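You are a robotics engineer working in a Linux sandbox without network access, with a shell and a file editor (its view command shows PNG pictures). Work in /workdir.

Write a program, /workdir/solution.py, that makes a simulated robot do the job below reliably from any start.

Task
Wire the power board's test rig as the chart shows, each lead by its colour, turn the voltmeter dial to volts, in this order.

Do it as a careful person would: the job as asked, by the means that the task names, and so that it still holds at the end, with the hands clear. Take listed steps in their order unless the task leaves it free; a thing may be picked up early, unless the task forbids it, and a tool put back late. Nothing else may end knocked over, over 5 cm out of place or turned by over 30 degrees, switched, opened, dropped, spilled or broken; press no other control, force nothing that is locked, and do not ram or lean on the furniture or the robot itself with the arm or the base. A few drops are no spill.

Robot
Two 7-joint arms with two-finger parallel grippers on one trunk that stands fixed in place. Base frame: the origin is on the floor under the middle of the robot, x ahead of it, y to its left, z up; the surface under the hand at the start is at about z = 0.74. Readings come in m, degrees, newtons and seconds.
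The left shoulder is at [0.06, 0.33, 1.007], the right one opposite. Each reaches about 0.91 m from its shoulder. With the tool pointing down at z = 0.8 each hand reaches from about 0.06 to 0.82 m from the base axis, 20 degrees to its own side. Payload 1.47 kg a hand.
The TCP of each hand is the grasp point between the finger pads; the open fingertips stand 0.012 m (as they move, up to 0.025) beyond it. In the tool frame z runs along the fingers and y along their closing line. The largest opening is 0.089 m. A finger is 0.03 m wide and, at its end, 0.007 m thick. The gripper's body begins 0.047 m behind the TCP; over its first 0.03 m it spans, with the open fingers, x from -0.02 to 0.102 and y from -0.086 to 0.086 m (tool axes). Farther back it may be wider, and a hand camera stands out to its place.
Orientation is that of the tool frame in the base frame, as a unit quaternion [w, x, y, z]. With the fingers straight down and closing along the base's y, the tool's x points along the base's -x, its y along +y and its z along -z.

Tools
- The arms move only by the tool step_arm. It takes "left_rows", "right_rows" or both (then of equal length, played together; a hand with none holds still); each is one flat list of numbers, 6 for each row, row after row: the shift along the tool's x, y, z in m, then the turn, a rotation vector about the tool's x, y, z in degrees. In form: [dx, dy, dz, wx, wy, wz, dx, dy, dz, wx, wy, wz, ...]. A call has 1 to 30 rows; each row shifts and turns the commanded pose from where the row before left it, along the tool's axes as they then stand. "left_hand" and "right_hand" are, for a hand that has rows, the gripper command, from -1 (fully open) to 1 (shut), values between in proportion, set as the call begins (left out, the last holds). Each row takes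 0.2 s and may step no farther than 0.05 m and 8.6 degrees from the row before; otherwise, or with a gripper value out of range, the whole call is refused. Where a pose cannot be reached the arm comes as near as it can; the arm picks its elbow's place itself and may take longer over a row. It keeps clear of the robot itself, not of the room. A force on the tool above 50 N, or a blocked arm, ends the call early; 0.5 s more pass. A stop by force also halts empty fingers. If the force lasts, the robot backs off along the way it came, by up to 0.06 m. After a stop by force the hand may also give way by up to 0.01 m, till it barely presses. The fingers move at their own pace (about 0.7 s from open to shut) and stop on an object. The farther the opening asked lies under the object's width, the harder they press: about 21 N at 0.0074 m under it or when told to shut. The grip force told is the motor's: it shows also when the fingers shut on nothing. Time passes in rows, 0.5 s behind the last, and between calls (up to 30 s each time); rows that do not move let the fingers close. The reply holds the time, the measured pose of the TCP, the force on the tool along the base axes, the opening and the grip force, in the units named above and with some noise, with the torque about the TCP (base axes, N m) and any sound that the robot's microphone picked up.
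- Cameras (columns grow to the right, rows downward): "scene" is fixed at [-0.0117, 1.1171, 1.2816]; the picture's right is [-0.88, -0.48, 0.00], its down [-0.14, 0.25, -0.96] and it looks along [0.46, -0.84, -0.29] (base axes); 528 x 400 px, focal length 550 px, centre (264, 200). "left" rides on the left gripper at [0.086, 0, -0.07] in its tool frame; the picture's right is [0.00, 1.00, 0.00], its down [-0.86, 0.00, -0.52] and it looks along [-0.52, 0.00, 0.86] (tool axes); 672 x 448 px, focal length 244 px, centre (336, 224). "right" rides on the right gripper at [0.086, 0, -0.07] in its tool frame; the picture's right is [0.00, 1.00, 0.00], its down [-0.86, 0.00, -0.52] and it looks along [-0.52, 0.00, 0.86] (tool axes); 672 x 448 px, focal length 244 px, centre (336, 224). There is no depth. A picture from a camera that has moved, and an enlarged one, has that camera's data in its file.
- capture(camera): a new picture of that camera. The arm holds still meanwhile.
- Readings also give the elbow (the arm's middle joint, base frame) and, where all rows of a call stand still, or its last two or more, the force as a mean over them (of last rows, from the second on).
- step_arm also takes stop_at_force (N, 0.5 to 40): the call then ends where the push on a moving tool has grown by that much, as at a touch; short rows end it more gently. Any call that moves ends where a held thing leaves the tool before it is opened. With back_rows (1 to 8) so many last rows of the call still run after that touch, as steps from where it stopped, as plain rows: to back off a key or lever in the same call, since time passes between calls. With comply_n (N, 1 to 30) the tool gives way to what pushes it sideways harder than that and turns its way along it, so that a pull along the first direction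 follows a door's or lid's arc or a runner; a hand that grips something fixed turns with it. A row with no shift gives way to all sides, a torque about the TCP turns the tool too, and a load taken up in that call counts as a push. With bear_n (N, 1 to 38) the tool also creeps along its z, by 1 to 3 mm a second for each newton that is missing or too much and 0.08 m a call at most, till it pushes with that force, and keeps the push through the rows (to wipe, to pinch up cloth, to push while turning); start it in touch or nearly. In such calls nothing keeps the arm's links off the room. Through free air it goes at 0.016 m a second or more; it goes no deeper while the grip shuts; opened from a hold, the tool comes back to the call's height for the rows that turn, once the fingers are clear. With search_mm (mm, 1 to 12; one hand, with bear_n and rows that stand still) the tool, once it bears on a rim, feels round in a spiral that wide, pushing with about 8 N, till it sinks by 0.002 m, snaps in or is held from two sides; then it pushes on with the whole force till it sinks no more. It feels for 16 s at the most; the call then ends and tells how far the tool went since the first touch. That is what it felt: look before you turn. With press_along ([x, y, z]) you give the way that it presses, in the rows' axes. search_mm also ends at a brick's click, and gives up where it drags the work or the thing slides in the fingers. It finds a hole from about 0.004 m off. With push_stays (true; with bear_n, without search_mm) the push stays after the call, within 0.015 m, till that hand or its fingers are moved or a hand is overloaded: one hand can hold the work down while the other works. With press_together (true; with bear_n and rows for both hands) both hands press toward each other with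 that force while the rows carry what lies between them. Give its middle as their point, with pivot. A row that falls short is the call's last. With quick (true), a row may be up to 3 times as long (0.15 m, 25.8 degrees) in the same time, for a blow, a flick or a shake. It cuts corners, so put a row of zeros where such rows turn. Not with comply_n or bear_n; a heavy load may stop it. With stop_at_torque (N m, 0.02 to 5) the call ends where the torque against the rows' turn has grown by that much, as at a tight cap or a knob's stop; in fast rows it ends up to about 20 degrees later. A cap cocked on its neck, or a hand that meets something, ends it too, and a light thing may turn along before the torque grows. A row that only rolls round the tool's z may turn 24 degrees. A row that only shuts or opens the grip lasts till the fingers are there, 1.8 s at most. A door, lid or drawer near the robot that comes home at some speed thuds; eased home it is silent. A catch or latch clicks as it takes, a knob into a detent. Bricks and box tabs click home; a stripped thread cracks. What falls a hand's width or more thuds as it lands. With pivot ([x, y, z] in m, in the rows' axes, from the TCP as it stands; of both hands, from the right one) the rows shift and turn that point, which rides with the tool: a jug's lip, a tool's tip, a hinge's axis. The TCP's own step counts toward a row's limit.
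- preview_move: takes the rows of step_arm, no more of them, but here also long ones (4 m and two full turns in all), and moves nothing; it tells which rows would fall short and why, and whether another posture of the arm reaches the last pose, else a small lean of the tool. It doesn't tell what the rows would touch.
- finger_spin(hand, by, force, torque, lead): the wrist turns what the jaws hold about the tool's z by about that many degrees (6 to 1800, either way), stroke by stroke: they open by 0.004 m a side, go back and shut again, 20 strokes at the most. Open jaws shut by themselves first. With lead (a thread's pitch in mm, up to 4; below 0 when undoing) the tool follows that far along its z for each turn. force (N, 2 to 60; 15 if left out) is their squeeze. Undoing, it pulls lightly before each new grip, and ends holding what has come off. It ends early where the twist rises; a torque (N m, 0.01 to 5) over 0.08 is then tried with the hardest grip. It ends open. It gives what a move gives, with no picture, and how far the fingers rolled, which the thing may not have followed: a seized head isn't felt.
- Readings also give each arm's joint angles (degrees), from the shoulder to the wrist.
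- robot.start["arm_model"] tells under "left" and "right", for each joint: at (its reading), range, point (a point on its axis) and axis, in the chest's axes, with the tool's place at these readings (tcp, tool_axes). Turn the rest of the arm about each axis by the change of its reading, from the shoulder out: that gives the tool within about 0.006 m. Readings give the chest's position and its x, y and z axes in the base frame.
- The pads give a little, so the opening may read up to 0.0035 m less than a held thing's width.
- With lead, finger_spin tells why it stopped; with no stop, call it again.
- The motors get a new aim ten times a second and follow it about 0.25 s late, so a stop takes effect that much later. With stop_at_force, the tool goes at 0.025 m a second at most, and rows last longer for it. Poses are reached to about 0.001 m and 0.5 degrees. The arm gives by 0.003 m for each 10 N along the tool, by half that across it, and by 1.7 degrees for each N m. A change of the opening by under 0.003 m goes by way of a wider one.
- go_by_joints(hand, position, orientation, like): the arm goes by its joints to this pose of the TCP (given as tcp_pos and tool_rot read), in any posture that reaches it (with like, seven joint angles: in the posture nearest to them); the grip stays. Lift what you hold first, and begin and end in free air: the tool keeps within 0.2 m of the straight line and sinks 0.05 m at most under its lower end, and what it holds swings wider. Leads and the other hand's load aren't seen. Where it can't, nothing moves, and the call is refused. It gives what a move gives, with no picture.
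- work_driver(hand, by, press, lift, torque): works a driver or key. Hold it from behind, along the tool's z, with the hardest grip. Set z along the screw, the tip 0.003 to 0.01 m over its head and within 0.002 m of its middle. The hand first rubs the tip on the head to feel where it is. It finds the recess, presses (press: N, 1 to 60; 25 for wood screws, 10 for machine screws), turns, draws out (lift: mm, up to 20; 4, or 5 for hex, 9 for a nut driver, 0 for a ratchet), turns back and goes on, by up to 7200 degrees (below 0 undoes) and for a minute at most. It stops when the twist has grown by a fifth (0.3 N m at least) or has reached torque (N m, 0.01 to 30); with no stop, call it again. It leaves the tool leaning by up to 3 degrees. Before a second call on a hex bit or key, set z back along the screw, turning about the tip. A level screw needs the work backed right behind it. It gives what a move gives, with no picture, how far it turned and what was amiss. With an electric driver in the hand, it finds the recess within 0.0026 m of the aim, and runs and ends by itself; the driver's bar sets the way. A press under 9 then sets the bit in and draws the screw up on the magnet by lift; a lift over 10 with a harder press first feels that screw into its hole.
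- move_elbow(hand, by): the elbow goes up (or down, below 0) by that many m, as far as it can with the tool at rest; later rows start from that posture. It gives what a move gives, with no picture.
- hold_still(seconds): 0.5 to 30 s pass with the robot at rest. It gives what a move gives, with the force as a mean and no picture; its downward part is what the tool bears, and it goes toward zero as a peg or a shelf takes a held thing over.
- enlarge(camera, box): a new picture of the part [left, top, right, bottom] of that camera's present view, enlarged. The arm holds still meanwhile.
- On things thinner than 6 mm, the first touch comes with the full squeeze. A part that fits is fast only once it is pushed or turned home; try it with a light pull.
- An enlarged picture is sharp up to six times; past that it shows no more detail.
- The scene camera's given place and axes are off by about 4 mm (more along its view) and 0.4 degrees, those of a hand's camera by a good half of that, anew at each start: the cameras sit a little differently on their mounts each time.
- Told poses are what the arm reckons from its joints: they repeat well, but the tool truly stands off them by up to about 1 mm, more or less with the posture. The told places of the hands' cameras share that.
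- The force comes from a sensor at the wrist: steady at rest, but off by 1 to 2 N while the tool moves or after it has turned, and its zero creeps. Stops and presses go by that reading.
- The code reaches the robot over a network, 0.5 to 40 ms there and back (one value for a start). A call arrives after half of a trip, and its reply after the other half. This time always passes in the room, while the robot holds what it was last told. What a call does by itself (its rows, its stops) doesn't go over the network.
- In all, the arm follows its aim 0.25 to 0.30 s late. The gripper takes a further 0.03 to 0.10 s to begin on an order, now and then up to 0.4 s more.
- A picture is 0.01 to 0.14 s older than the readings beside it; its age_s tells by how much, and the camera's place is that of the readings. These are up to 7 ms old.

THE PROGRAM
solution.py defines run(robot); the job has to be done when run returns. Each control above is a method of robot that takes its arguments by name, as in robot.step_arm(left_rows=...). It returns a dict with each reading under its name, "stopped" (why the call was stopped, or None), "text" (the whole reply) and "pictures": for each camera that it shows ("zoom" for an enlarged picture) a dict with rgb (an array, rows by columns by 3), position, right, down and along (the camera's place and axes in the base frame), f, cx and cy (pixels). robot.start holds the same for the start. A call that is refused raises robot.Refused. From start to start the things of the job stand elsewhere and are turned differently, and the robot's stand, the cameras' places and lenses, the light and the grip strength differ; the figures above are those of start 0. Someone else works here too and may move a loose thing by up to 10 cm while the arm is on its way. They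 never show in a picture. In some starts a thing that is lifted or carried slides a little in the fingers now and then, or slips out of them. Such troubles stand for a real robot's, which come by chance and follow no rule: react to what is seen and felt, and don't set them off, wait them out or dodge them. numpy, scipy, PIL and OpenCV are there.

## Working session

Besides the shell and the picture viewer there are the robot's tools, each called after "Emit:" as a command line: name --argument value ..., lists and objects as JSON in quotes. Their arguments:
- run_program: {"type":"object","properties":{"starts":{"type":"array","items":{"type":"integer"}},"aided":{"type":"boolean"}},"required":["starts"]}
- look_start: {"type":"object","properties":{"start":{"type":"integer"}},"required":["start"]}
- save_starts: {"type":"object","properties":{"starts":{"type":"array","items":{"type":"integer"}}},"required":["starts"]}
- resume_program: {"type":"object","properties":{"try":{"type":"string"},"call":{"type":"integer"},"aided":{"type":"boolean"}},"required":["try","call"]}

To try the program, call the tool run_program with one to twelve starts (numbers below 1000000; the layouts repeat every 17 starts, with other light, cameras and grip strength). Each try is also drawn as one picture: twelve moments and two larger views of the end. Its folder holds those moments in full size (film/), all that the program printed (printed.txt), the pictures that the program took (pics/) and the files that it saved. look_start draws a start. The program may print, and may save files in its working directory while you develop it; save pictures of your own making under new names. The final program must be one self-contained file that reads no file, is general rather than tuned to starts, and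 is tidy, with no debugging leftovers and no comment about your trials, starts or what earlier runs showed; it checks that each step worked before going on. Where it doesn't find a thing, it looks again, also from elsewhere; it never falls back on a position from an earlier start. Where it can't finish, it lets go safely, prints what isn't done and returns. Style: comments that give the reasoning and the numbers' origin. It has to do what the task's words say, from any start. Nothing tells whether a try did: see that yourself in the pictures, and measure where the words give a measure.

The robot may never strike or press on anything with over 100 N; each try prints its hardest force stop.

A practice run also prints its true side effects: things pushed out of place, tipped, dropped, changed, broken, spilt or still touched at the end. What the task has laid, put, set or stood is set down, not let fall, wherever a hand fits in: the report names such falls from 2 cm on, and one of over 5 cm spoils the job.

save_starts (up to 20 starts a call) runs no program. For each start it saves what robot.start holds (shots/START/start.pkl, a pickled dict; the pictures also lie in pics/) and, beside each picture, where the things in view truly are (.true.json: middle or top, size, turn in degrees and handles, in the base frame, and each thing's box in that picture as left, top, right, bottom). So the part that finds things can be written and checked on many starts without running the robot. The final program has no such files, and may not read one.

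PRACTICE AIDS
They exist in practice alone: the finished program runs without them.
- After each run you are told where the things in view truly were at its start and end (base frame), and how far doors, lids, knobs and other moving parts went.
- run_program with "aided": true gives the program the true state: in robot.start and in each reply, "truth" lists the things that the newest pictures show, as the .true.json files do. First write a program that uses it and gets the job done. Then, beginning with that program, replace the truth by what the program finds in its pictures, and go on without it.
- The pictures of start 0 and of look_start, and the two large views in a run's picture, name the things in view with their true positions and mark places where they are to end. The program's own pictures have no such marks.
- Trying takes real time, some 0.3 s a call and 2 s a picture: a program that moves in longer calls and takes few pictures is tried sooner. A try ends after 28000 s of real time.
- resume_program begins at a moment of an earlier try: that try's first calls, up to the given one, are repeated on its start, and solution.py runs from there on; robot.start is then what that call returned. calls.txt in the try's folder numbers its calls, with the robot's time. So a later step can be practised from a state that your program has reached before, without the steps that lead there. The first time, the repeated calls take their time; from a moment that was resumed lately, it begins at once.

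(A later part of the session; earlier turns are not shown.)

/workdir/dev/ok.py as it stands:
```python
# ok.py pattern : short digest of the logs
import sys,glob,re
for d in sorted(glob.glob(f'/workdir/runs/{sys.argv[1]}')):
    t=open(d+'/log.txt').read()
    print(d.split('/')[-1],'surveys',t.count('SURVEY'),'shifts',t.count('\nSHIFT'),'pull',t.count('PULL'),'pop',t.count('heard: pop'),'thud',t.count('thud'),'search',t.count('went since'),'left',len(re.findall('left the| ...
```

Emit:
run_program --starts '[36,37,38,39,40,41,42,43,44,45,46,47]'

```text
start 36: the program ran to its end; ended at 961 s after 432 calls; force stops 0; side effects: none; picture: runs/019_start36/film.png
truly, at the start (base frame, m): red test lead middle [0.33, 0.173, 0.743]; red test plug middle [0.463, 0.183, 0.746], turned 83.0 degrees; red test plug middle [0.448, 0.131, 0.746], turned 85.0 degrees; yellow test lead middle [0.295, 0.355, 0.743]; yellow test plug middle [0.424, 0.333, 0.746], turned 68.0 degrees; yellow test plug middle [0.403, 0.281, 0.746], turned 68.0 degrees; blue test lead middle [0.399, -0.089, 0.743]; blue test plug middle [0.522, -0.134, 0.746], turned 57.0 degrees; blue test plug middle [0.492, -0.182, 0.746], turned 57.0 degrees; green test lead middle [0.385, 0.077, 0.744]; green test plug middle [0.505, 0.026, 0.746], turned 54.0 degrees; green test plug middle [0.473, -0.02, 0.746], turned 54.0 degrees; black test lead middle [0.277, -0.212, 0.743]; black test plug middle [0.391, -0.148, 0.746], turned 107.0 degrees; black test plug middle [0.407, -0.202, 0.746], turned 107.0 degrees; voltmeter dial middle [0.585, -0.285, 0.848], turned to 0.0 degrees (shut 0.0, open 120.0)
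truly, at the end (base frame, m): red test lead middle [0.43, 0.291, 0.762]; red test plug middle [0.533, 0.241, 0.782], turned 90.0 degrees; red test plug middle [0.533, 0.376, 0.782], turned 90.0 degrees; yellow test lead middle [0.424, 0.199, 0.766]; yellow test plug middle [0.533, 0.324, 0.782], turned 90.0 degrees; yellow test plug middle [0.533, 0.067, 0.782], turned 90.0 degrees; blue test lead middle [0.423, 0.1, 0.767]; blue test plug middle [0.533, 0.021, 0.782], turned -89.0 degrees; blue test plug middle [0.533, 0.195, 0.782], turned 90.0 degrees; green test lead middle [0.427, -0.158, 0.765]; green test plug middle [0.533, -0.208, 0.782], turned 90.0 degrees; green test plug middle [0.533, -0.071, 0.782], turned 90.0 degrees; black test lead middle [0.411, -0.19, 0.759]; black test plug middle [0.533, -0.117, 0.782], turned 90.0 degrees; black test plug middle [0.533, -0.26, 0.782], turned 90.0 degrees; voltmeter dial middle [0.585, -0.285, 0.848], turned to 60.0 degrees (shut 0.0, open 120.0)
truly, parts that move: voltmeter dial turns from 0 (shut) to 120 (open) degrees: 0 at the start, 0 to 60 on the way, 60 at the end
All five leads are wired as the chart shows, and the dial is at VOLTS.

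start 37: the program ran to its end; ended at 941 s after 410 calls; force stops 0; side effects: none; picture: runs/019_start37/film.png
truly, at the start (base frame, m): red test lead middle [0.451, 0.237, 0.743]; red test plug middle [0.582, 0.233, 0.746], turned 82.0 degrees; red test plug middle [0.567, 0.181, 0.746], turned 78.0 degrees; yellow test lead middle [0.441, 0.298, 0.744]; yellow test plug middle [0.565, 0.362, 0.746], turned 116.0 degrees; yellow test plug middle [0.56, 0.299, 0.746], turned 109.0 degrees; blue test lead middle [0.443, -0.05, 0.744]; blue test plug middle [0.57, -0.018, 0.746], turned 93.0 degrees; blue test plug middle [0.572, -0.074, 0.746], turned 87.0 degrees; green test lead middle [0.526, -0.083, 0.744]; green test plug middle [0.638, -0.018, 0.746], turned 108.0 degrees; green test plug middle [0.657, -0.071, 0.746], turned 110.0 degrees; black test lead middle [0.445, -0.116, 0.743]; black test plug middle [0.567, -0.167, 0.746], turned 57.0 degrees; black test plug middle [0.532, -0.21, 0.746], turned 57.0 degrees; voltmeter dial middle [0.735, -0.235, 0.848], turned to 0.0 degrees (shut 0.0, open 120.0)
truly, at the end (base frame, m): red test lead middle [0.588, 0.389, 0.769]; red test plug middle [0.683, 0.426, 0.782], turned 90.0 degrees; red test plug middle [0.683, 0.291, 0.782], turned 90.0 degrees; yellow test lead middle [0.59, 0.275, 0.763]; yellow test plug middle [0.683, 0.374, 0.782], turned 90.0 degrees; yellow test plug middle [0.683, 0.117, 0.782], turned 90.0 degrees; blue test lead middle [0.611, 0.208, 0.77]; blue test plug middle [0.683, 0.245, 0.782], turned 90.0 degrees; blue test plug middle [0.683, 0.071, 0.782], turned 90.0 degrees; green test lead middle [0.576, -0.089, 0.761]; green test plug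 middle [0.683, -0.158, 0.782], turned 90.0 degrees; green test plug middle [0.683, -0.021, 0.782], turned 90.0 degrees; black test lead middle [0.577, -0.131, 0.762]; black test plug middle [0.683, -0.21, 0.782], turned 90.0 degrees; black test plug middle [0.683, -0.067, 0.782], turned 90.0 degrees; voltmeter dial middle [0.735, -0.235, 0.848], turned to 59.7 degrees (shut 0.0, open 120.0)
truly, parts that move: voltmeter dial turns from 0 (shut) to 120 (open) degrees: 0 at the start, 0 to 59.7 on the way, 59.7 at the end
All five leads are wired as the chart shows, and the dial is at VOLTS.

start 38: the program ran to its end; ended at 1085 s after 450 calls; force stops 0; side effects: none; picture: runs/019_start38/film.png
truly, at the start (base frame, m): red test lead middle [0.337, 0.084, 0.743]; red test plug middle [0.457, 0.138, 0.746], turned 102.0 degrees; red test plug middle [0.467, 0.083, 0.746], turned 99.0 degrees; yellow test lead middle [0.315, 0.359, 0.743]; yellow test plug middle [0.445, 0.346, 0.746], turned 72.0 degrees; yellow test plug middle [0.428, 0.292, 0.746], turned 72.0 degrees; blue test lead middle [0.336, -0.231, 0.743]; blue test plug middle [0.429, -0.139, 0.746], turned 122.0 degrees; blue test plug middle [0.459, -0.188, 0.746], turned 120.0 degrees; green test lead middle [0.34, 0.005, 0.743]; green test plug middle [0.471, -0.002, 0.746], turned 78.0 degrees; green test plug middle [0.454, -0.057, 0.746], turned 76.0 degrees; black test lead middle [0.368, -0.241, 0.745]; black test plug middle [0.488, -0.294, 0.746], turned 54.0 degrees; black test plug middle [0.454, -0.34, 0.746], turned 53.0 degrees; voltmeter dial middle [0.585, -0.285, 0.848], turned to 0.0 degrees (shut 0.0, open 120.0)
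truly, at the end (base frame, m): red test lead middle [0.417, 0.307, 0.759]; red test plug middle [0.533, 0.376, 0.782], turned 90.0 degrees; red test plug middle [0.533, 0.241, 0.782], turned 90.0 degrees; yellow test lead middle [0.425, 0.196, 0.761]; yellow test plug middle [0.533, 0.324, 0.782], turned 90.0 degrees; yellow test plug middle [0.533, 0.067, 0.782], turned 90.0 degrees; blue test lead middle [0.466, 0.05, 0.772]; blue test plug middle [0.533, 0.021, 0.782], turned 90.0 degrees; blue test plug middle [0.533, 0.195, 0.782], turned 90.0 degrees; green test lead middle [0.441, -0.117, 0.759]; green test plug middle [0.533, -0.208, 0.782], turned 90.0 degrees; green test plug middle [0.533, -0.071, 0.782], turned 90.0 degrees; black test lead middle [0.475, -0.128, 0.762]; black test plug middle [0.533, -0.26, 0.782], turned 90.0 degrees; black test plug middle [0.533, -0.117, 0.782], turned 90.0 degrees; voltmeter dial middle [0.585, -0.285, 0.848], turned to 60.1 degrees (shut 0.0, open 120.0)
truly, parts that move: voltmeter dial turns from 0 (shut) to 120 (open) degrees: 0 at the start, 0 to 60.1 on the way, 60.1 at the end
All five leads are wired as the chart shows, and the dial is at VOLTS.

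start 39: the program ran to its end; ended at 1036 s after 443 calls; force stops 0; side effects: none; picture: runs/019_start39/film.png
truly, at the start (base frame, m): red test lead middle [0.519, 0.141, 0.743]; red test plug middle [0.644, 0.178, 0.746], turned 94.0 degrees; red test plug middle [0.648, 0.122, 0.746], turned 94.0 degrees; yellow test lead middle [0.408, 0.246, 0.742]; yellow test plug middle [0.53, 0.292, 0.746], turned 99.0 degrees; yellow test plug middle [0.538, 0.237, 0.746], turned 99.0 degrees; blue test lead middle [0.511, -0.184, 0.743]; blue test plug middle [0.64, -0.162, 0.746], turned 88.0 degrees; blue test plug middle [0.637, -0.217, 0.746], turned 88.0 degrees; green test lead middle [0.474, -0.041, 0.743]; green test plug middle [0.58, 0.035, 0.746], turned 114.0 degrees; green test plug middle [0.602, -0.016, 0.746], turned 114.0 degrees; black test lead middle [0.474, -0.35, 0.743]; black test plug middle [0.591, -0.292, 0.746], turned 104.0 degrees; black test plug middle [0.605, -0.346, 0.746], turned 104.0 degrees; voltmeter dial middle [0.735, -0.285, 0.848], turned to 0.0 degrees (shut 0.0, open 120.0)
truly, at the end (base frame, m): red test lead middle [0.577, 0.3, 0.762]; red test plug middle [0.683, 0.241, 0.782], turned 90.0 degrees; red test plug middle [0.683, 0.376, 0.782], turned 90.0 degrees; yellow test lead middle [0.576, 0.207, 0.763]; yellow test plug middle [0.683, 0.324, 0.782], turned 90.0 degrees; yellow test plug middle [0.683, 0.067, 0.782], turned 90.0 degrees; blue test lead middle [0.6, 0.13, 0.766]; blue test plug middle [0.683, 0.021, 0.782], turned 90.0 degrees; blue test plug middle [0.683, 0.195, 0.782], turned 90.0 degrees; green test lead middle [0.56, -0.142, 0.761]; green test plug middle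 [0.683, -0.071, 0.782], turned 90.0 degrees; green test plug middle [0.683, -0.208, 0.782], turned 90.0 degrees; black test lead middle [0.575, -0.189, 0.761]; black test plug middle [0.683, -0.26, 0.782], turned 90.0 degrees; black test plug middle [0.683, -0.117, 0.782], turned 90.0 degrees; voltmeter dial middle [0.735, -0.285, 0.848], turned to 60.1 degrees (shut 0.0, open 120.0)
truly, parts that move: voltmeter dial turns from 0 (shut) to 120 (open) degrees: 0 at the start, 0 to 60.1 on the way, 60.1 at the end
All five leads are wired as the chart shows, and the dial is at VOLTS.

start 40: the program ran to its end; ended at 861 s after 394 calls; force stops 0; side effects: none; picture: runs/019_start40/film.png
truly, at the start (base frame, m): red test lead middle [0.491, -0.084, 0.743]; red test plug middle [0.574, 0.016, 0.746], turned 124.0 degrees; red test plug middle [0.608, -0.029, 0.746], turned 125.0 degrees; yellow test lead middle [0.448, 0.09, 0.743]; yellow test plug middle [0.567, 0.145, 0.746], turned 103.0 degrees; yellow test plug middle [0.579, 0.09, 0.746], turned 103.0 degrees; blue test lead middle [0.541, -0.212, 0.743]; blue test plug middle [0.668, -0.172, 0.746], turned 89.0 degrees; blue test plug middle [0.667, -0.228, 0.746], turned 89.0 degrees; green test lead middle [0.406, -0.118, 0.743]; green test plug middle [0.536, -0.122, 0.746], turned 80.0 degrees; green test plug middle [0.523, -0.173, 0.746], turned 78.0 degrees; black test lead middle [0.502, -0.426, 0.743]; black test plug middle [0.597, -0.337, 0.746], turned 121.0 degrees; black test plug middle [0.626, -0.386, 0.746], turned 121.0 degrees; voltmeter dial middle [0.735, -0.385, 0.848], turned to 0.0 degrees (shut 0.0, open 120.0)
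truly, at the end (base frame, m): red test lead middle [0.577, 0.206, 0.762]; red test plug middle [0.683, 0.141, 0.782], turned 90.0 degrees; red test plug middle [0.683, 0.276, 0.782], turned 90.0 degrees; yellow test lead middle [0.576, 0.107, 0.76]; yellow test plug middle [0.683, 0.224, 0.782], turned 90.0 degrees; yellow test plug middle [0.683, -0.033, 0.782], turned 90.0 degrees; blue test lead middle [0.589, 0.021, 0.763]; blue test plug middle [0.683, -0.079, 0.782], turned 90.0 degrees; blue test plug middle [0.683, 0.095, 0.782], turned 90.0 degrees; green test lead middle [0.56, -0.237, 0.761]; green test plug middle [0.683, -0.171, 0.782], turned 90.0 degrees; green test plug middle [0.683, -0.308, 0.782], turned 90.0 degrees; black test lead middle [0.561, -0.286, 0.761]; black test plug middle [0.683, -0.217, 0.782], turned 90.0 degrees; black test plug middle [0.683, -0.36, 0.782], turned 90.0 degrees; voltmeter dial middle [0.735, -0.385, 0.848], turned to 59.9 degrees (shut 0.0, open 120.0)
truly, parts that move: voltmeter dial turns from 0 (shut) to 120 (open) degrees: 0 at the start, 0 to 59.9 on the way, 59.9 at the end
All five leads are wired as the chart shows, and the dial is at VOLTS.

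start 41: the program ran to its end; ended at 983 s after 414 calls; force stops 0; side effects: none; picture: runs/019_start41/film.png
truly, at the start (base frame, m): red test lead middle [0.327, 0.087, 0.742]; red test plug middle [0.457, 0.102, 0.746], turned 84.0 degrees; red test plug middle [0.451, 0.047, 0.746], turned 84.0 degrees; yellow test lead middle [0.404, 0.24, 0.743]; yellow test plug middle [0.528, 0.282, 0.746], turned 96.0 degrees; yellow test plug middle [0.534, 0.226, 0.746], turned 96.0 degrees; blue test lead middle [0.423, -0.186, 0.743]; blue test plug middle [0.538, -0.123, 0.746], turned 106.0 degrees; blue test plug middle [0.553, -0.177, 0.746], turned 106.0 degrees; green test lead middle [0.438, -0.044, 0.743]; green test plug middle [0.558, 0.008, 0.746], turned 101.0 degrees; green test plug middle [0.569, -0.048, 0.746], turned 101.0 degrees; black test lead middle [0.444, -0.36, 0.743]; black test plug middle [0.574, -0.37, 0.746], turned 73.0 degrees; black test plug middle [0.558, -0.424, 0.746], turned 73.0 degrees; voltmeter dial middle [0.685, -0.335, 0.848], turned to 0.0 degrees (shut 0.0, open 120.0)
truly, at the end (base frame, m): red test lead middle [0.51, 0.26, 0.76]; red test plug middle [0.633, 0.326, 0.782], turned 90.0 degrees; red test plug middle [0.633, 0.191, 0.782], turned 90.0 degrees; yellow test lead middle [0.531, 0.15, 0.764]; yellow test plug middle [0.633, 0.017, 0.782], turned 90.0 degrees; yellow test plug middle [0.633, 0.274, 0.782], turned -91.0 degrees; blue test lead middle [0.55, 0.033, 0.764]; blue test plug middle [0.633, -0.029, 0.782], turned 90.0 degrees; blue test plug middle [0.633, 0.145, 0.782], turned 90.0 degrees; green test lead middle [0.525, -0.172, 0.761]; green test plug middle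 [0.633, -0.258, 0.782], turned 90.0 degrees; green test plug middle [0.633, -0.121, 0.782], turned 90.0 degrees; black test lead middle [0.525, -0.238, 0.762]; black test plug middle [0.633, -0.31, 0.782], turned 90.0 degrees; black test plug middle [0.633, -0.167, 0.782], turned 90.0 degrees; voltmeter dial middle [0.685, -0.335, 0.848], turned to 60.3 degrees (shut 0.0, open 120.0)
truly, parts that move: voltmeter dial turns from 0 (shut) to 120 (open) degrees: 0 at the start, 0 to 60.3 on the way, 60.3 at the end
All five leads are wired as the chart shows, and the dial is at VOLTS.

start 42: the program ran to its end; ended at 1221 s after 513 calls; force stops 0; side effects: none; picture: runs/019_start42/film.png
truly, at the start (base frame, m): red test lead middle [0.321, 0.085, 0.743]; red test plug middle [0.449, 0.061, 0.746], turned 67.0 degrees; red test plug middle [0.427, 0.009, 0.746], turned 67.0 degrees; yellow test lead middle [0.285, 0.187, 0.742]; yellow test plug middle [0.412, 0.219, 0.746], turned 92.0 degrees; yellow test plug middle [0.414, 0.163, 0.746], turned 92.0 degrees; blue test lead middle [0.398, -0.315, 0.743]; blue test plug middle [0.51, -0.254, 0.746], turned 103.0 degrees; blue test plug middle [0.531, -0.305, 0.746], turned 105.0 degrees; green test lead middle [0.405, -0.058, 0.743]; green test plug middle [0.532, -0.087, 0.746], turned 65.0 degrees; green test plug middle [0.508, -0.138, 0.746], turned 65.0 degrees; black test lead middle [0.414, -0.355, 0.745]; black test plug middle [0.542, -0.383, 0.746], turned 71.0 degrees; black test plug middle [0.518, -0.431, 0.746], turned 70.0 degrees; voltmeter dial middle [0.635, -0.385, 0.848], turned to 0.0 degrees (shut 0.0, open 120.0)
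truly, at the end (base frame, m): red test lead middle [0.46, 0.206, 0.759]; red test plug middle [0.583, 0.276, 0.782], turned 90.0 degrees; red test plug middle [0.583, 0.141, 0.782], turned 90.0 degrees; yellow test lead middle [0.498, 0.086, 0.762]; yellow test plug middle [0.583, -0.033, 0.782], turned 90.0 degrees; yellow test plug middle [0.583, 0.224, 0.782], turned 90.0 degrees; blue test lead middle [0.481, 0.009, 0.761]; blue test plug middle [0.583, -0.079, 0.782], turned 90.0 degrees; blue test plug middle [0.583, 0.095, 0.782], turned 90.0 degrees; green test lead middle [0.473, -0.239, 0.762]; green test plug middle [0.583, -0.308, 0.782], turned 90.0 degrees; green test plug middle [0.583, -0.171, 0.782], turned 90.0 degrees; black test lead middle [0.475, -0.288, 0.76]; black test plug middle [0.583, -0.36, 0.782], turned 90.0 degrees; black test plug middle [0.583, -0.217, 0.782], turned 90.0 degrees; voltmeter dial middle [0.635, -0.385, 0.848], turned to 59.7 degrees (shut 0.0, open 120.0)
truly, parts that move: voltmeter dial turns from 0 (shut) to 120 (open) degrees: 0 at the start, 0 to 59.7 on the way, 59.7 at the end
All five leads are wired as the chart shows, and the dial is at VOLTS.

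start 43: the program ran to its end; ended at 918 s after 415 calls; force stops 0; side effects: none; picture: runs/019_start43/film.png
truly, at the start (base frame, m): red test lead middle [0.479, 0.071, 0.743]; red test plug middle [0.601, 0.117, 0.746], turned 98.0 degrees; red test plug middle [0.609, 0.061, 0.746], turned 98.0 degrees; yellow test lead middle [0.525, 0.277, 0.743]; yellow test plug middle [0.655, 0.282, 0.746], turned 80.0 degrees; yellow test plug middle [0.645, 0.227, 0.746], turned 80.0 degrees; blue test lead middle [0.483, -0.143, 0.743]; blue test plug middle [0.613, -0.158, 0.746], turned 71.0 degrees; blue test plug middle [0.595, -0.211, 0.746], turned 71.0 degrees; green test lead middle [0.519, -0.044, 0.743]; green test plug middle [0.636, 0.014, 0.746], turned 104.0 degrees; green test plug middle [0.65, -0.04, 0.746], turned 104.0 degrees; black test lead middle [0.448, -0.282, 0.743]; black test plug middle [0.579, -0.29, 0.746], turned 74.0 degrees; black test plug middle [0.563, -0.344, 0.746], turned 74.0 degrees; voltmeter dial middle [0.735, -0.335, 0.848], turned to 0.0 degrees (shut 0.0, open 120.0)
truly, at the end (base frame, m): red test lead middle [0.585, 0.281, 0.765]; red test plug middle [0.683, 0.326, 0.782], turned 90.0 degrees; red test plug middle [0.683, 0.191, 0.782], turned 90.0 degrees; yellow test lead middle [0.587, 0.172, 0.761]; yellow test plug middle [0.683, 0.274, 0.782], turned 90.0 degrees; yellow test plug middle [0.683, 0.017, 0.782], turned 90.0 degrees; blue test lead middle [0.575, 0.036, 0.758]; blue test plug middle [0.683, 0.145, 0.782], turned 90.0 degrees; blue test plug middle [0.683, -0.029, 0.782], turned 90.0 degrees; green test lead middle [0.58, -0.142, 0.761]; green test plug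 middle [0.683, -0.121, 0.782], turned 90.0 degrees; green test plug middle [0.683, -0.258, 0.782], turned 90.0 degrees; black test lead middle [0.576, -0.237, 0.761]; black test plug middle [0.683, -0.31, 0.782], turned 90.0 degrees; black test plug middle [0.683, -0.167, 0.782], turned 91.0 degrees; voltmeter dial middle [0.735, -0.335, 0.848], turned to 60.5 degrees (shut 0.0, open 120.0)
truly, parts that move: voltmeter dial turns from 0 (shut) to 120 (open) degrees: 0 at the start, 0 to 60.5 on the way, 60.5 at the end
All five leads are wired as the chart shows, and the dial is at VOLTS.

start 44: the program ran to its end; ended at 1128 s after 487 calls; force stops 0; side effects: none; picture: runs/019_start44/film.png
truly, at the start (base frame, m): red test lead middle [0.482, 0.274, 0.743]; red test plug middle [0.613, 0.28, 0.746], turned 80.0 degrees; red test plug middle [0.603, 0.225, 0.746], turned 80.0 degrees; yellow test lead middle [0.39, 0.29, 0.742]; yellow test plug middle [0.482, 0.383, 0.746], turned 122.0 degrees; yellow test plug middle [0.511, 0.335, 0.746], turned 121.0 degrees; blue test lead middle [0.512, 0.035, 0.743]; blue test plug middle [0.644, 0.02, 0.746], turned 71.0 degrees; blue test plug middle [0.621, -0.031, 0.746], turned 77.0 degrees; green test lead middle [0.503, 0.068, 0.745]; green test plug middle [0.615, 0.134, 0.746], turned 113.0 degrees; green test plug middle [0.63, 0.088, 0.746], turned 105.0 degrees; black test lead middle [0.489, -0.268, 0.743]; black test plug middle [0.577, -0.171, 0.746], turned 126.0 degrees; black test plug middle [0.61, -0.217, 0.746], turned 126.0 degrees; voltmeter dial middle [0.735, -0.185, 0.848], turned to 0.0 degrees (shut 0.0, open 120.0)
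truly, at the end (base frame, m): red test lead middle [0.574, 0.402, 0.761]; red test plug middle [0.683, 0.341, 0.782], turned 90.0 degrees; red test plug middle [0.683, 0.476, 0.782], turned 90.0 degrees; yellow test lead middle [0.576, 0.296, 0.761]; yellow test plug middle [0.683, 0.424, 0.782], turned 90.0 degrees; yellow test plug middle [0.683, 0.167, 0.782], turned 90.0 degrees; blue test lead middle [0.615, 0.178, 0.758]; blue test plug middle [0.683, 0.295, 0.782], turned 90.0 degrees; blue test plug middle [0.683, 0.121, 0.782], turned 90.0 degrees; green test lead middle [0.608, 0.004, 0.764]; green test plug middle [0.683, -0.108, 0.782], turned -90.0 degrees; green test plug middle [0.683, 0.029, 0.782], turned -89.0 degrees; black test lead middle [0.561, -0.086, 0.76]; black test plug middle [0.683, -0.017, 0.782], turned 90.0 degrees; black test plug middle [0.683, -0.16, 0.782], turned 90.0 degrees; voltmeter dial middle [0.735, -0.185, 0.848], turned to 60.3 degrees (shut 0.0, open 120.0)
truly, parts that move: voltmeter dial turns from 0 (shut) to 120 (open) degrees: 0 at the start, 0 to 60.3 on the way, 60.3 at the end
All five leads are wired as the chart shows, and the dial is at VOLTS.

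start 45: the program ran to its end; ended at 1061 s after 474 calls; force stops 0; side effects: none; picture: runs/019_start45/film.png
truly, at the start (base frame, m): red test lead middle [0.369, -0.074, 0.743]; red test plug middle [0.468, 0.011, 0.746], turned 118.0 degrees; red test plug middle [0.494, -0.039, 0.746], turned 118.0 degrees; yellow test lead middle [0.413, 0.041, 0.743]; yellow test plug middle [0.527, 0.104, 0.746], turned 106.0 degrees; yellow test plug middle [0.543, 0.05, 0.746], turned 106.0 degrees; blue test lead middle [0.442, -0.217, 0.743]; blue test plug middle [0.566, -0.166, 0.746], turned 105.0 degrees; blue test plug middle [0.565, -0.208, 0.746], turned 108.0 degrees; green test lead middle [0.452, -0.087, 0.743]; green test plug middle [0.575, -0.045, 0.746], turned 97.0 degrees; green test plug middle [0.582, -0.101, 0.746], turned 97.0 degrees; black test lead middle [0.45, -0.296, 0.743]; black test plug middle [0.578, -0.258, 0.746], turned 101.0 degrees; black test plug middle [0.575, -0.318, 0.746], turned 94.0 degrees; voltmeter dial middle [0.685, -0.385, 0.848], turned to 0.0 degrees (shut 0.0, open 120.0)
truly, at the end (base frame, m): red test lead middle [0.512, 0.199, 0.76]; red test plug middle [0.633, 0.276, 0.782], turned 90.0 degrees; red test plug middle [0.633, 0.141, 0.782], turned 90.0 degrees; yellow test lead middle [0.549, 0.099, 0.762]; yellow test plug middle [0.633, -0.033, 0.782], turned 90.0 degrees; yellow test plug middle [0.633, 0.224, 0.782], turned 90.0 degrees; blue test lead middle [0.527, 0.013, 0.766]; blue test plug middle [0.633, 0.095, 0.782], turned -90.0 degrees; blue test plug middle [0.633, -0.079, 0.782], turned -90.0 degrees; green test lead middle [0.517, -0.216, 0.759]; green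 test plug middle [0.633, -0.171, 0.782], turned 90.0 degrees; green test plug middle [0.633, -0.308, 0.782], turned 90.0 degrees; black test lead middle [0.511, -0.292, 0.76]; black test plug middle [0.633, -0.217, 0.782], turned 90.0 degrees; black test plug middle [0.633, -0.36, 0.782], turned 90.0 degrees; voltmeter dial middle [0.685, -0.385, 0.848], turned to 59.8 degrees (shut 0.0, open 120.0)
truly, parts that move: voltmeter dial turns from 0 (shut) to 120 (open) degrees: 0 at the start, 0 to 59.8 on the way, 59.8 at the end
All five leads are wired as the chart shows, and the dial is at VOLTS.

start 46: the program ran to its end; ended at 914 s after 415 calls; force stops 0; side effects: none; picture: runs/019_start46/film.png
truly, at the start (base frame, m): red test lead middle [0.522, 0.082, 0.743]; red test plug middle [0.641, 0.136, 0.746], turned 102.0 degrees; red test plug middle [0.652, 0.081, 0.746], turned 102.0 degrees; yellow test lead middle [0.471, 0.256, 0.743]; yellow test plug middle [0.601, 0.257, 0.746], turned 78.0 degrees; yellow test plug middle [0.589, 0.202, 0.746], turned 78.0 degrees; blue test lead middle [0.441, -0.221, 0.743]; blue test plug middle [0.522, -0.11, 0.746], turned 129.0 degrees; blue test plug middle [0.582, -0.213, 0.746], turned 110.0 degrees; green test lead middle [0.532, -0.125, 0.743]; green test plug middle [0.635, -0.045, 0.746], turned 119.0 degrees; green test plug middle [0.659, -0.095, 0.746], turned 118.0 degrees; black test lead middle [0.468, -0.334, 0.743]; black test plug middle [0.591, -0.289, 0.746], turned 98.0 degrees; black test plug middle [0.598, -0.344, 0.746], turned 98.0 degrees; voltmeter dial middle [0.735, -0.335, 0.848], turned to 0.0 degrees (shut 0.0, open 120.0)
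truly, at the end (base frame, m): red test lead middle [0.578, 0.242, 0.761]; red test plug middle [0.683, 0.191, 0.782], turned 90.0 degrees; red test plug middle [0.683, 0.326, 0.782], turned 90.0 degrees; yellow test lead middle [0.575, 0.152, 0.76]; yellow test plug middle [0.683, 0.274, 0.782], turned 90.0 degrees; yellow test plug middle [0.683, 0.017, 0.782], turned 90.0 degrees; blue test lead middle [0.563, 0.057, 0.76]; blue test plug middle [0.683, 0.145, 0.782], turned 90.0 degrees; blue test plug middle [0.683, -0.029, 0.782], turned 90.0 degrees; green test lead middle [0.573, -0.184, 0.762]; green test plug middle [0.683, -0.258, 0.782], turned 90.0 degrees; green test plug middle [0.683, -0.121, 0.782], turned 90.0 degrees; black test lead middle [0.581, -0.218, 0.765]; black test plug middle [0.683, -0.31, 0.782], turned 90.0 degrees; black test plug middle [0.683, -0.167, 0.782], turned 90.0 degrees; voltmeter dial middle [0.735, -0.335, 0.848], turned to 60.2 degrees (shut 0.0, open 120.0)
truly, parts that move: voltmeter dial turns from 0 (shut) to 120 (open) degrees: 0 at the start, 0 to 60.2 on the way, 60.2 at the end
All five leads are wired as the chart shows, and the dial is at VOLTS.

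start 47: the program ran to its end; ended at 965 s after 431 calls; force stops 0; side effects: none; picture: runs/019_start47/film.png
truly, at the start (base frame, m): red test lead middle [0.521, 0.013, 0.743]; red test plug middle [0.612, 0.107, 0.746], turned 125.0 degrees; red test plug middle [0.642, 0.06, 0.746], turned 123.0 degrees; yellow test lead middle [0.468, 0.186, 0.743]; yellow test plug middle [0.595, 0.218, 0.746], turned 92.0 degrees; yellow test plug middle [0.597, 0.162, 0.746], turned 92.0 degrees; blue test lead middle [0.51, -0.154, 0.743]; blue test plug middle [0.631, -0.169, 0.746], turned 67.0 degrees; blue test plug middle [0.626, -0.231, 0.746], turned 67.0 degrees; green test lead middle [0.487, -0.071, 0.743]; green test plug middle [0.608, -0.023, 0.746], turned 103.0 degrees; green test plug middle [0.618, -0.08, 0.746], turned 100.0 degrees; black test lead middle [0.496, -0.413, 0.743]; black test plug middle [0.627, -0.42, 0.746], turned 75.0 degrees; black test plug middle [0.612, -0.474, 0.746], turned 75.0 degrees; voltmeter dial middle [0.735, -0.385, 0.848], turned to 0.0 degrees (shut 0.0, open 120.0)
truly, at the end (base frame, m): red test lead middle [0.591, 0.153, 0.763]; red test plug middle [0.683, 0.276, 0.782], turned 90.0 degrees; red test plug middle [0.683, 0.141, 0.782], turned 90.0 degrees; yellow test lead middle [0.581, 0.109, 0.76]; yellow test plug middle [0.683, 0.224, 0.782], turned 90.0 degrees; yellow test plug middle [0.683, -0.033, 0.782], turned 90.0 degrees; blue test lead middle [0.601, 0.052, 0.769]; blue test plug middle [0.683, 0.095, 0.782], turned 90.0 degrees; blue test plug middle [0.683, -0.079, 0.782], turned 90.0 degrees; green test lead middle [0.562, -0.235, 0.759]; green test plug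 middle [0.683, -0.171, 0.782], turned 90.0 degrees; green test plug middle [0.683, -0.308, 0.782], turned 90.0 degrees; black test lead middle [0.575, -0.289, 0.761]; black test plug middle [0.683, -0.36, 0.782], turned 90.0 degrees; black test plug middle [0.683, -0.217, 0.782], turned 90.0 degrees; voltmeter dial middle [0.735, -0.385, 0.848], turned to 60.2 degrees (shut 0.0, open 120.0)
truly, parts that move: voltmeter dial turns from 0 (shut) to 120 (open) degrees: 0 at the start, 0 to 60.2 on the way, 60.2 at the end
All five leads are wired as the chart shows, and the dial is at VOLTS.
```

```bash
cd /workdir; python dev/ok.py '019_*'; ls runs | tail -3; diff -rq src old/src_019 && echo same
```

```text
019_start36 surveys 17 shifts 3 pull 0 pop 0 thud 0 search 0 left 0 FAIL ['not there or not free']
019_start37 surveys 14 shifts 1 pull 0 pop 0 thud 0 search 4 left 0 FAIL []
019_start38 surveys 17 shifts 3 pull 1 pop 0 thud 0 search 6 left 0 FAIL ['not plugged in']
019_start39 surveys 16 shifts 3 pull 0 pop 0 thud 0 search 4 left 0 FAIL []
019_start40 surveys 14 shifts 1 pull 0 pop 0 thud 0 search 1 left 0 FAIL []
019_start41 surveys 15 shifts 2 pull 0 pop 0 thud 0 search 4 left 0 FAIL []
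019_start42 surveys 23 shifts 8 pull 2 pop 0 thud 0 search 7 left 0 FAIL ['landed on something', 'landed on something', 'landed on something', 'nothing frees it', 'landed on something', 'nothing frees it', 'landed on something']
019_start43 surveys 15 shifts 2 pull 1 pop 0 thud 0 search 0 left 0 FAIL []
019_start44 surveys 18 shifts 4 pull 0 pop 0 thud 0 search 4 left 0 FAIL ['not plugged in']
019_start45 surveys 19 shifts 4 pull 0 pop 0 thud 0 search 0 left 0 FAIL ['out of reach', 'out of reach']
019_start46 surveys 15 shifts 2 pull 0 pop 0 thud 0 search 0 left 0 FAIL []
019_start47 surveys 16 shifts 3 pull 0 pop 0 thud 0 search 1 left 0 FAIL ['not there or not free']
019_start45
019_start46
019_start47
same
```

View /workdir/runs/019_start44/film.png

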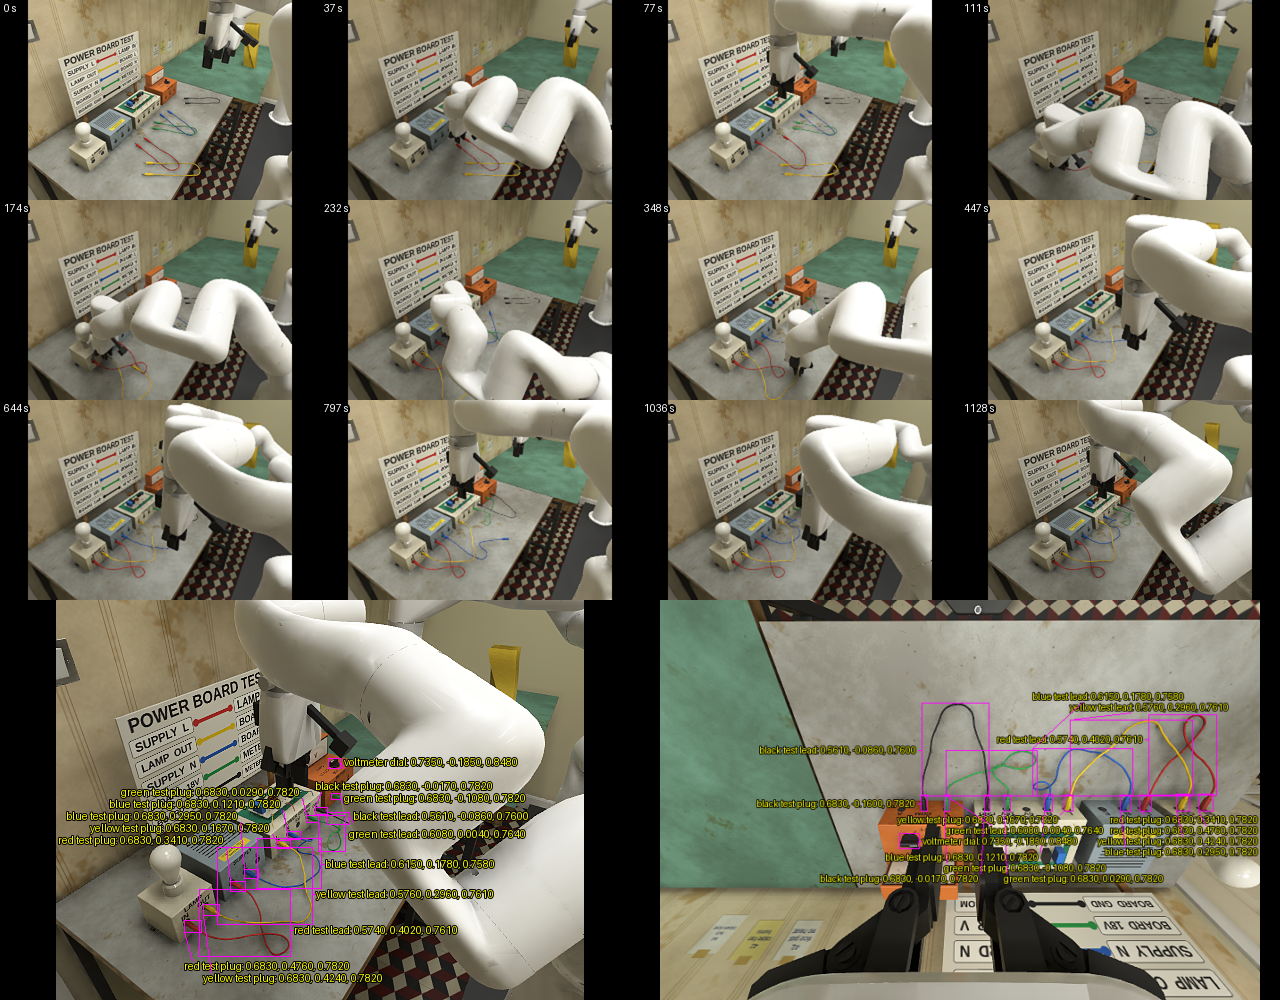

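```bash
cd /workdir; python dev/sum.py 019_start38 019_start42 019_start44 019_start45 | cut -c1-200 | grep -v '^DIAL\|^rig\|^$\|^All'; grep -h "^preview" runs/019_start45/log.txt | cut -c1-400
```

```text
== 019_start38
k003 n0 yel1l y-18 r0.02 t0.5 [-2.9 0.4 3.4] 
k006 n1 red2l y9 r0.03 t0.3 [-1.6 -0.1 2.8] 
k009 n2 yel5l y-2 r0.02 t0.3 search [-3.8 1. 1. ] 
k012 n3 bla11r y-36 r0.03 t-0.2 search [-5.4 1.2 1.1] 
k015 n4 gre8r y-55 r0.04 t-0.1 [0.3 0. 0.8] 
k018 n5 blu6r y40 r0.03 t0.4 search search [-0.7 -2.7 1.4] False FAIL not plugged in t0.2
k021 n5 blu6r y22 r0.04 t0.3 [-2.8 -0.1 1.6] 
k024 n6 red0l y-35 r1.03 S:red 22 left [-185. 97.] 90 [-227. 96. 93.] -0.73 t0.4 t0.3
k027 n6 blu3r y-21 r0.03 t-0.1 search search [-0.4 -0.3 -0.4] 
k030 n7 red0l y-9 r1.02 S:red 21 left [-209. 85.] 95 [-243. 273. 162.] -0.84 t0.6 t0.1
k033 n7 red0l y4 r0.06 t0.5 [-3.4 -0.2 2.4] 
k036 n8 bla9r y-107 r0.05 t-0.1 [0.1 0.2 0.4] 
k039 n9 gre10l y3 r1.18 S:green 23 left [-162. 87.] 104 [-247. -107. 120.] -1.7 t0.5 t0.3
k042 n9 gre10l y57 r0.04 t0.2 [ 0.3 0.3 -0. ] 
k045 n10 p0 -0.4 p1 -0.2 p2 1.6 p3 1.5 p5 1.0 p6 0.0 p8 0.4 p9 -0.0 p10 0.7 p11 0.4
k046 n10
k049 n10
== 019_start42
k003 n0 yel5l y2 r0.02 t0.1 search [-6.1 -1.3 1.8] 
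k006 n1 red0l y-8 r0.1 t0.2 [-2.2 -0.1 2.4] 
k009 n2 gre8r y-24 r0.03 t0.0 search [-6.9 0.7 1.1] 
k012 n3 bla11r y-20 r0.03 t0.0 search [-6.8 -0.3 1.1] 
k015 n4 yel1l y110 r1.06 S:yellow 27 left [-98. 199.] 12 [-150. -64. 37.] -0.2 t4.0 FAIL landed on something
k018 n4 blu6r y14 r0.03 t0.1 [-3.2 -0.7 2.6] 
k021 n5 yel1l y103 r1.06 red2r y-69 r0.05 t0.2 [-1.4 -0.3 2. ] 
k024 n6 blu3r y-35 r0.03 t-0.1 search [-5.2 0.2 0.2] 
k027 n7 bla9r y-28 r0.03 t0.0 search [-6.5 0.1 1.3] 
k030 n8 gre10r y0 r1.03 S:green 8 right [-104. -15.] 5 [-160. -61. 11.] -0.81 t0.2 t-0.1
k033 n8 gre10r y11 r0.03 t-0.1 [-2.8 -0. 2.7] 
k036 n9 yel1l y104 r1.06 S:yellow 25 right [-108. 186.] -26 [-221. 103. -27.] 0.0 t3.2 FAIL landed on something
k039 n9 yel1l y101 r1.05 S:yellow 25 left [-84. 188.] 69 [-183. 123. 38.] 0.19 t3.7 FAIL landed on something
k042 n9 yel1l y107 r2.06 FAIL nothing frees it
k043 n9 yel1l y102 r1.59 S:yellow 37 left [-70. 102.] 89 [-114. -18. 116.] 0.46 t3.8 FAIL landed on something
k046 n9 yel1l y100 r1.54 FAIL nothing frees it
k047 n9 yel1l y106 r3.03 S:yellow 25 right [-106. 185.] -19 [-224. 104. 6.] -0.19 t3.0 FAIL landed on something
k050 n9 yel1l y104 r1.94 S:yellow 39 right [-69. 83.] -86 [-73. 42. 15.] 0.08 t0.3 t-0.5
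k053 n9 yel1l y85 r1.05 S:yellow 12 left [-126. 244.] 88 [-132. 277. 103.] -0.73 t0.1 t-0.2
k056 n9 yel1l y105 r0.05 t0.1 search search [-1.7 -0.6 0.7] 
k059 n10 p0 -0.3 p1 0.2 p2 0.4 p3 1.3 p5 0.1 p6 -0.0 p8 0.3 p9 -0.2 p10 0.0 p11 -0.3
k060 n10
k063 n10
== 019_start44
k003 n0 red2l y-10 r0.03 t-0.0 [-0.9 -0.3 1.6] 
k006 n1 red0l y-6 r0.03 t0.1 [-2.2 -0.5 1.8] 
k009 n2 yel1l y28 r0.03 t-0.1 [-0.5 -0.1 0.4] 
k012 n3 blu3l y-18 r0.04 t0.4 [ 0.8 -0.4 1. ] 
k015 n4 gre10r y19 r0.05 t0.2 [ 0.5 -0.6 1.1] 
k018 n5 yel5l y1 r1.02 S:yellow 10 left [-219. 260.] 160 [-240. 222. 118.] -0.75 t0.5 t0.4
k021 n5 yel5l y314 r0.12 t-0.0 [-1.1 -0.4 2.2] 
k024 n6 gre8r y30 r0.15 t-0.0 search search [ 3.4 -1.9 -0.6] False FAIL not plugged in t0.1
k027 n6 gre8r y30 r0.31 t0.2 search search [-1.8 1.1 4.7] 
k030 n7 bla9r y36 r0.04 t0.1 [ 0.8 -0.1 0.7] 
k033 n8 blu6l y-73 r1.68 S:blue 14 right [-149. -33.] -57 [-173. -1. -175.] -1.78 t0.2 t-0.3
k036 n8 bla11r y-34 r0.04 t-0.0 [-1.1 -0.3 1.4] 
k039 n9 blu6l y-134 r1.06 S:blue 3.6 left [-226. -66.] 46 [-248. -11. 36.] -1.02 t0.2 t0.3
k042 n9 blu6l y-146 r1.07 S:blue 7 left [-221. 4.] 36 [-199. -30. 15.] -1.1 t0.2 t-0.2
k045 n9 blu6l y195 r0.14 t-0.1 [ 1.8 -0.3 0.6] 
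k048 n10 p0 -0.0 p1 -0.2 p2 0.3 p3 -0.1 p5 0.1 p6 -0.3 p8 0.6 p9 -0.4 p10 0.6 p11 0.5
k049 n10
k052 n10
== 019_start45
k003 n0 bla11r y4 r0.03 t0.2 [-1.5 -0.6 2.3] 
k006 n1 gre10r y7 r0.03 t0.1 [0.2 0.1 1.2] 
k009 n2 yel1l y16 r0.03 t-0.2 [-2. 0.1 1.9] 
k012 n3 gre8r y17 r0.03 t-0.1 [-0.6 -0. 0.8] 
k015 n4 [('blue', (np.True_, False))] 5 red0l y41 r0.04 t-0.1 [-3. -0.2 3.5] 
k018 n5 red2l y-62 r2.05 S:red 12 right [-81. 18.] -90 [-125. 137. -75.] -1.56 t0.2 t-0.4
k021 n5 red2l y-53 r0.11 t-0.1 [-0.6 -0.1 1.1] 
k024 n6 blu3r y18 r0.03 PREVIEW FAIL out of reach
k027 n6 yel5r y-69 r1.05 S:yellow 25 left [-215. 348.] 50 [-173. 346. -9.] -0.46 t-0.1 t-0.5
k030 n6 yel5r y-76 r0.06 t0.1 [ 1. -0.1 0.3] 
k033 n7 blu3r y18 r0.17 PREVIEW FAIL out of reach
k036 n7 blu6r y14 r1.03 S:blue 30 right [-273. -189.] -23 [-253. 210. 18.] -0.84 t-0.0 t-0.3
k039 n7 blu3r y-84 r1.05 S:blue 12 right [-192. 131.] -80 [-241. 53. -75.] -0.97 t-0.0 t-0.5
k042 n7 bla9r y9 r0.11 t0.3 [ 0.3 -0.4 0.7] 
k045 n8 blu3r y-37 r0.04 t0.1 [ 0.1 -0.4 1.1] 
k048 n9 blu6r y-102 r0.05 t0.1 [-0. -0.2 0.1] 
k051 n10 p0 -0.0 p1 -0.5 p2 0.0 p3 -0.3 p5 0.2 p6 0.2 p8 0.5 p9 0.1 p10 0.3 p11 -0.5
k052 n10
k055 n10
preview right hand would fall short: row 3 (row 3: joint 1 at its end (1 is at the shoulder); short by 0.037 m and 2.0 degrees; another posture of the arm reaches the last pose)
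preview right hand would fall short: row 3 (row 3: joint 1 at its end (1 is at the shoulder); short by 0.038 m and 2.0 degrees; another posture of the arm reaches the last pose)
```

```bash
cd /workdir; sec(){ awk "/$2/,/$3/" runs/$1/log.txt | sed -n '/touch/,/depth/p' | sed -E 's/ j\[[^]]*\]//; s/; the commanded pose.*//; s/changed by as much as was asked/F/' | cut -c1-170; echo; }; sec 019_start42 k003_survey k006_survey; sec 019_start42 k009_survey k012_survey; sec 019_start38 k018_survey k021_survey | head -16;  sec 019_start44 k024_survey k027_survey | head -16; sec 019_start44 k027_survey k030_survey
```

```text
  touch 0.1
  40.2 l [-201.2  285.3   26.8] yaw 2 F[-0.1, 0.0, 0.4] o24.0 
  41.2 l [-201.3  285.4   26.7] yaw 2 F[-0.1, -0.2, -0.1] o12.0 
  56.2 l [-65.8  34.4  73.8] yaw 0 F[0.3, -0.1, -0.4] o12.0 
  58.0 l [-50.8  34.6  62.7] yaw -0 F[0.0, 0.1, 0.0] o12.0 
  60.2 l [-37.5  35.   62.8] yaw -0 F[-3.2, 1.5, 1.2] o12.0 
  64.8 l [-27.2  33.9  58.1] yaw 0 F[-18.9, 5.4, 2.2] o12.0 
  76.0 l [-22.9  35.9  61. ] yaw -1 F[-2.0, 0.9, 0.0] o12.0 the left tool went since the first touch: [0.0041, 0.0018, 0.0031] heard: snap stopped in row 2 : it sank and 
  depth [-6.1 -1.3  1.8] True

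  touch 0.0
  170.1 r [-103.   -61.7   26.7] yaw -24 F[-0.3, -0.1, 0.2] o23.6 
  171.3 r [-103.   -61.6   26.7] yaw -24 F[0.1, -0.1, 0.0] o12.0 
  177.3 r [ -63.5 -103.4   74.3] yaw -0 F[0.0, 0.3, -0.1] o12.0 
  179.1 r [ -51.5 -103.9   62.2] yaw 0 F[0.0, -0.2, -0.4] o12.0 
  180.2 r [ -50.9 -102.5   63.2] yaw 0 F[-0.3, 0.1, 0.1] o12.0 
  181.4 r [ -51.5 -103.8   62.2] yaw 0 F[0.4, 0.0, -0.1] o12.0 
  183.6 r [ -37.3 -103.1   62.7] yaw -0 F[-4.0, -0.8, 1.3] o12.0 
  188.2 r [ -26.1 -103.3   58.3] yaw 0 F[-19.8, -2.2, 2.0] o11.6 
  198.7 r [ -22.2 -104.    61.6] yaw 0 F[-1.2, -0.1, 0.2] o11.6 the right tool went since the first touch: [0.0039, -0.0009, 0.0032] heard: snap stopped in row 2 : it san
  depth [-6.9  0.7  1.1] True

  touch 0.4
  330.7 r [-100.9 -229.    26.7] yaw 38 F[0.0, 0.0, 0.1] o23.7 
  331.7 r [-100.9 -229.    26.7] yaw 38 F[-0.1, -0.2, 0.4] o11.8 
  344.6 r [-63.5 -10.3  73.8] yaw 0 F[1.0, -0.6, 0.3] o11.8 
  346.4 r [-51.7 -10.8  62.6] yaw 0 F[0.2, -0.2, -0.1] o11.8 
  348.9 r [-41.5 -10.6  63.3] yaw 0 F[-1.0, -0.5, 0.7] o11.8 stopped in row 8 : F
  352.0 r [-33.6 -10.7  64.1] yaw 0 F[-0.6, -0.1, -0.7] o11.5 the right tool went since the first touch: [0.0075, -0.0005, 0.0012] stopped in row 2 : it sank and bears ag
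  369.2 r [-28.3  -8.1  61.3] yaw -1 F[-7.5, -0.7, -2.1] o11.5 the right tool went since the first touch: [0.0051, 0.0025, -0.0028]
  depth [-0.7 -2.7  1.4] False
  touch 0.2
  391.2 r [-101.4 -229.    26.6] yaw 38 F[-0.3, 0.3, 0.1] o20.7 
  392.4 r [-101.6 -229.6   42.8] yaw 38 F[0.0, -0.1, 0.2] o20.4 
  393.4 r [-101.6 -229.5   42.8] yaw 38 F[0.3, -0.1, 0.1] o31.4 
  395.6 r [-101.6 -229.8   82.3] yaw 38 F[-0.2, -0.2, -0.3] o31.4 
  404.8 r [-101.2 -231.1  299.3] yaw 38 F[0.2, 0.0, -0.1] o31.4 
  406.6 l [-170.8  299.8  389.6] yaw 0 F[-0.4, 0.1, 0.3] o31.4 
  touch -0.0
  450.9 r [ -65.  -152.5   26.5] yaw 29 F[-0.3, -0.2, 0.4] o23.9 
  452.0 r [ -64.9 -152.6   26.5] yaw 29 F[0.2, 0.0, 0.3] o12.1 
  459.7 r [ -58.4 -103.4   73.6] yaw -0 F[-0.4, -0.1, 0.3] o12.1 
  461.4 r [ -44.2 -102.5   63. ] yaw 0 F[-0.3, 0.1, -0.1] o12.1 
  462.6 r [ -45.2 -103.1   62.9] yaw -0 F[0.4, -0.1, 0.3] o12.1 
  464.7 r [ -37.  -102.5   63. ] yaw -0 F[-0.6, -0.4, 0.9] o12.1 stopped in row 8 : F
  467.6 r [ -29.7 -102.4   64.8] yaw 0 F[-1.4, -0.2, -0.2] o12.1 the right tool went since the first touch: [0.0067, 0.0001, 0.0019] stopped in row 2 : it sank and bears 
  484.6 r [ -26.3 -101.1   63.1] yaw 0 F[-4.7, 2.7, -3.9] o12.1 the right tool went since the first touch: [0.0034, 0.0013, -0.0017]
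  depth [ 3.4 -1.9 -0.6] False
  touch 0.1
  499.6 r [ -65.8 -151.7   26.7] yaw 29 F[-0.3, -0.1, 0.4] o20.3 
  500.8 r [ -66.  -152.1   42.4] yaw 29 F[0.4, 0.5, -0.3] o20.3 
  501.7 r [ -66.1 -151.8   42.4] yaw 29 F[0.2, 0.3, 0.1] o32.4 
  503.9 r [ -66.  -152.4   83. ] yaw 29 F[-0.3, 0.0, -0.2] o32.4 
  513.0 r [ -67.  -152.1  299.1] yaw 29 F[0.4, 0.1, 0.1] o32.4 
  touch 0.2
  533.5 r [ -67.2 -155.9   26.7] yaw 30 F[-0.2, 0.3, 0.0] o24.5 
  534.7 r [ -67.2 -155.9   26.7] yaw 30 F[-0.1, 0.5, 0.1] o12.1 
  542.1 r [ -64.1 -102.9   74.7] yaw 0 F[-0.3, -0.2, 0.3] o12.1 
  543.9 r [ -50.7 -103.1   62.3] yaw -0 F[0.4, -0.3, -0.5] o12.1 
  546.2 r [ -41.2 -102.9   63. ] yaw 0 F[-1.5, -0.2, 0.4] o12.1 stopped in row 8 : F
  564.2 r [ -34.1 -104.5   61.5] yaw 0 F[-6.4, 2.5, 0.3] o11.5 the right tool went since the first touch: [0.007, -0.0016, -0.001]
  575.7 r [ -27.1 -104.1   58. ] yaw 0 F[-0.9, 0.9, -0.4] o11.5 the right tool went since the first touch: [0.0069, 0.0005, -0.0038] heard: snap stopped in row 2 : it san
  depth [-1.8  1.1  4.7] True
```

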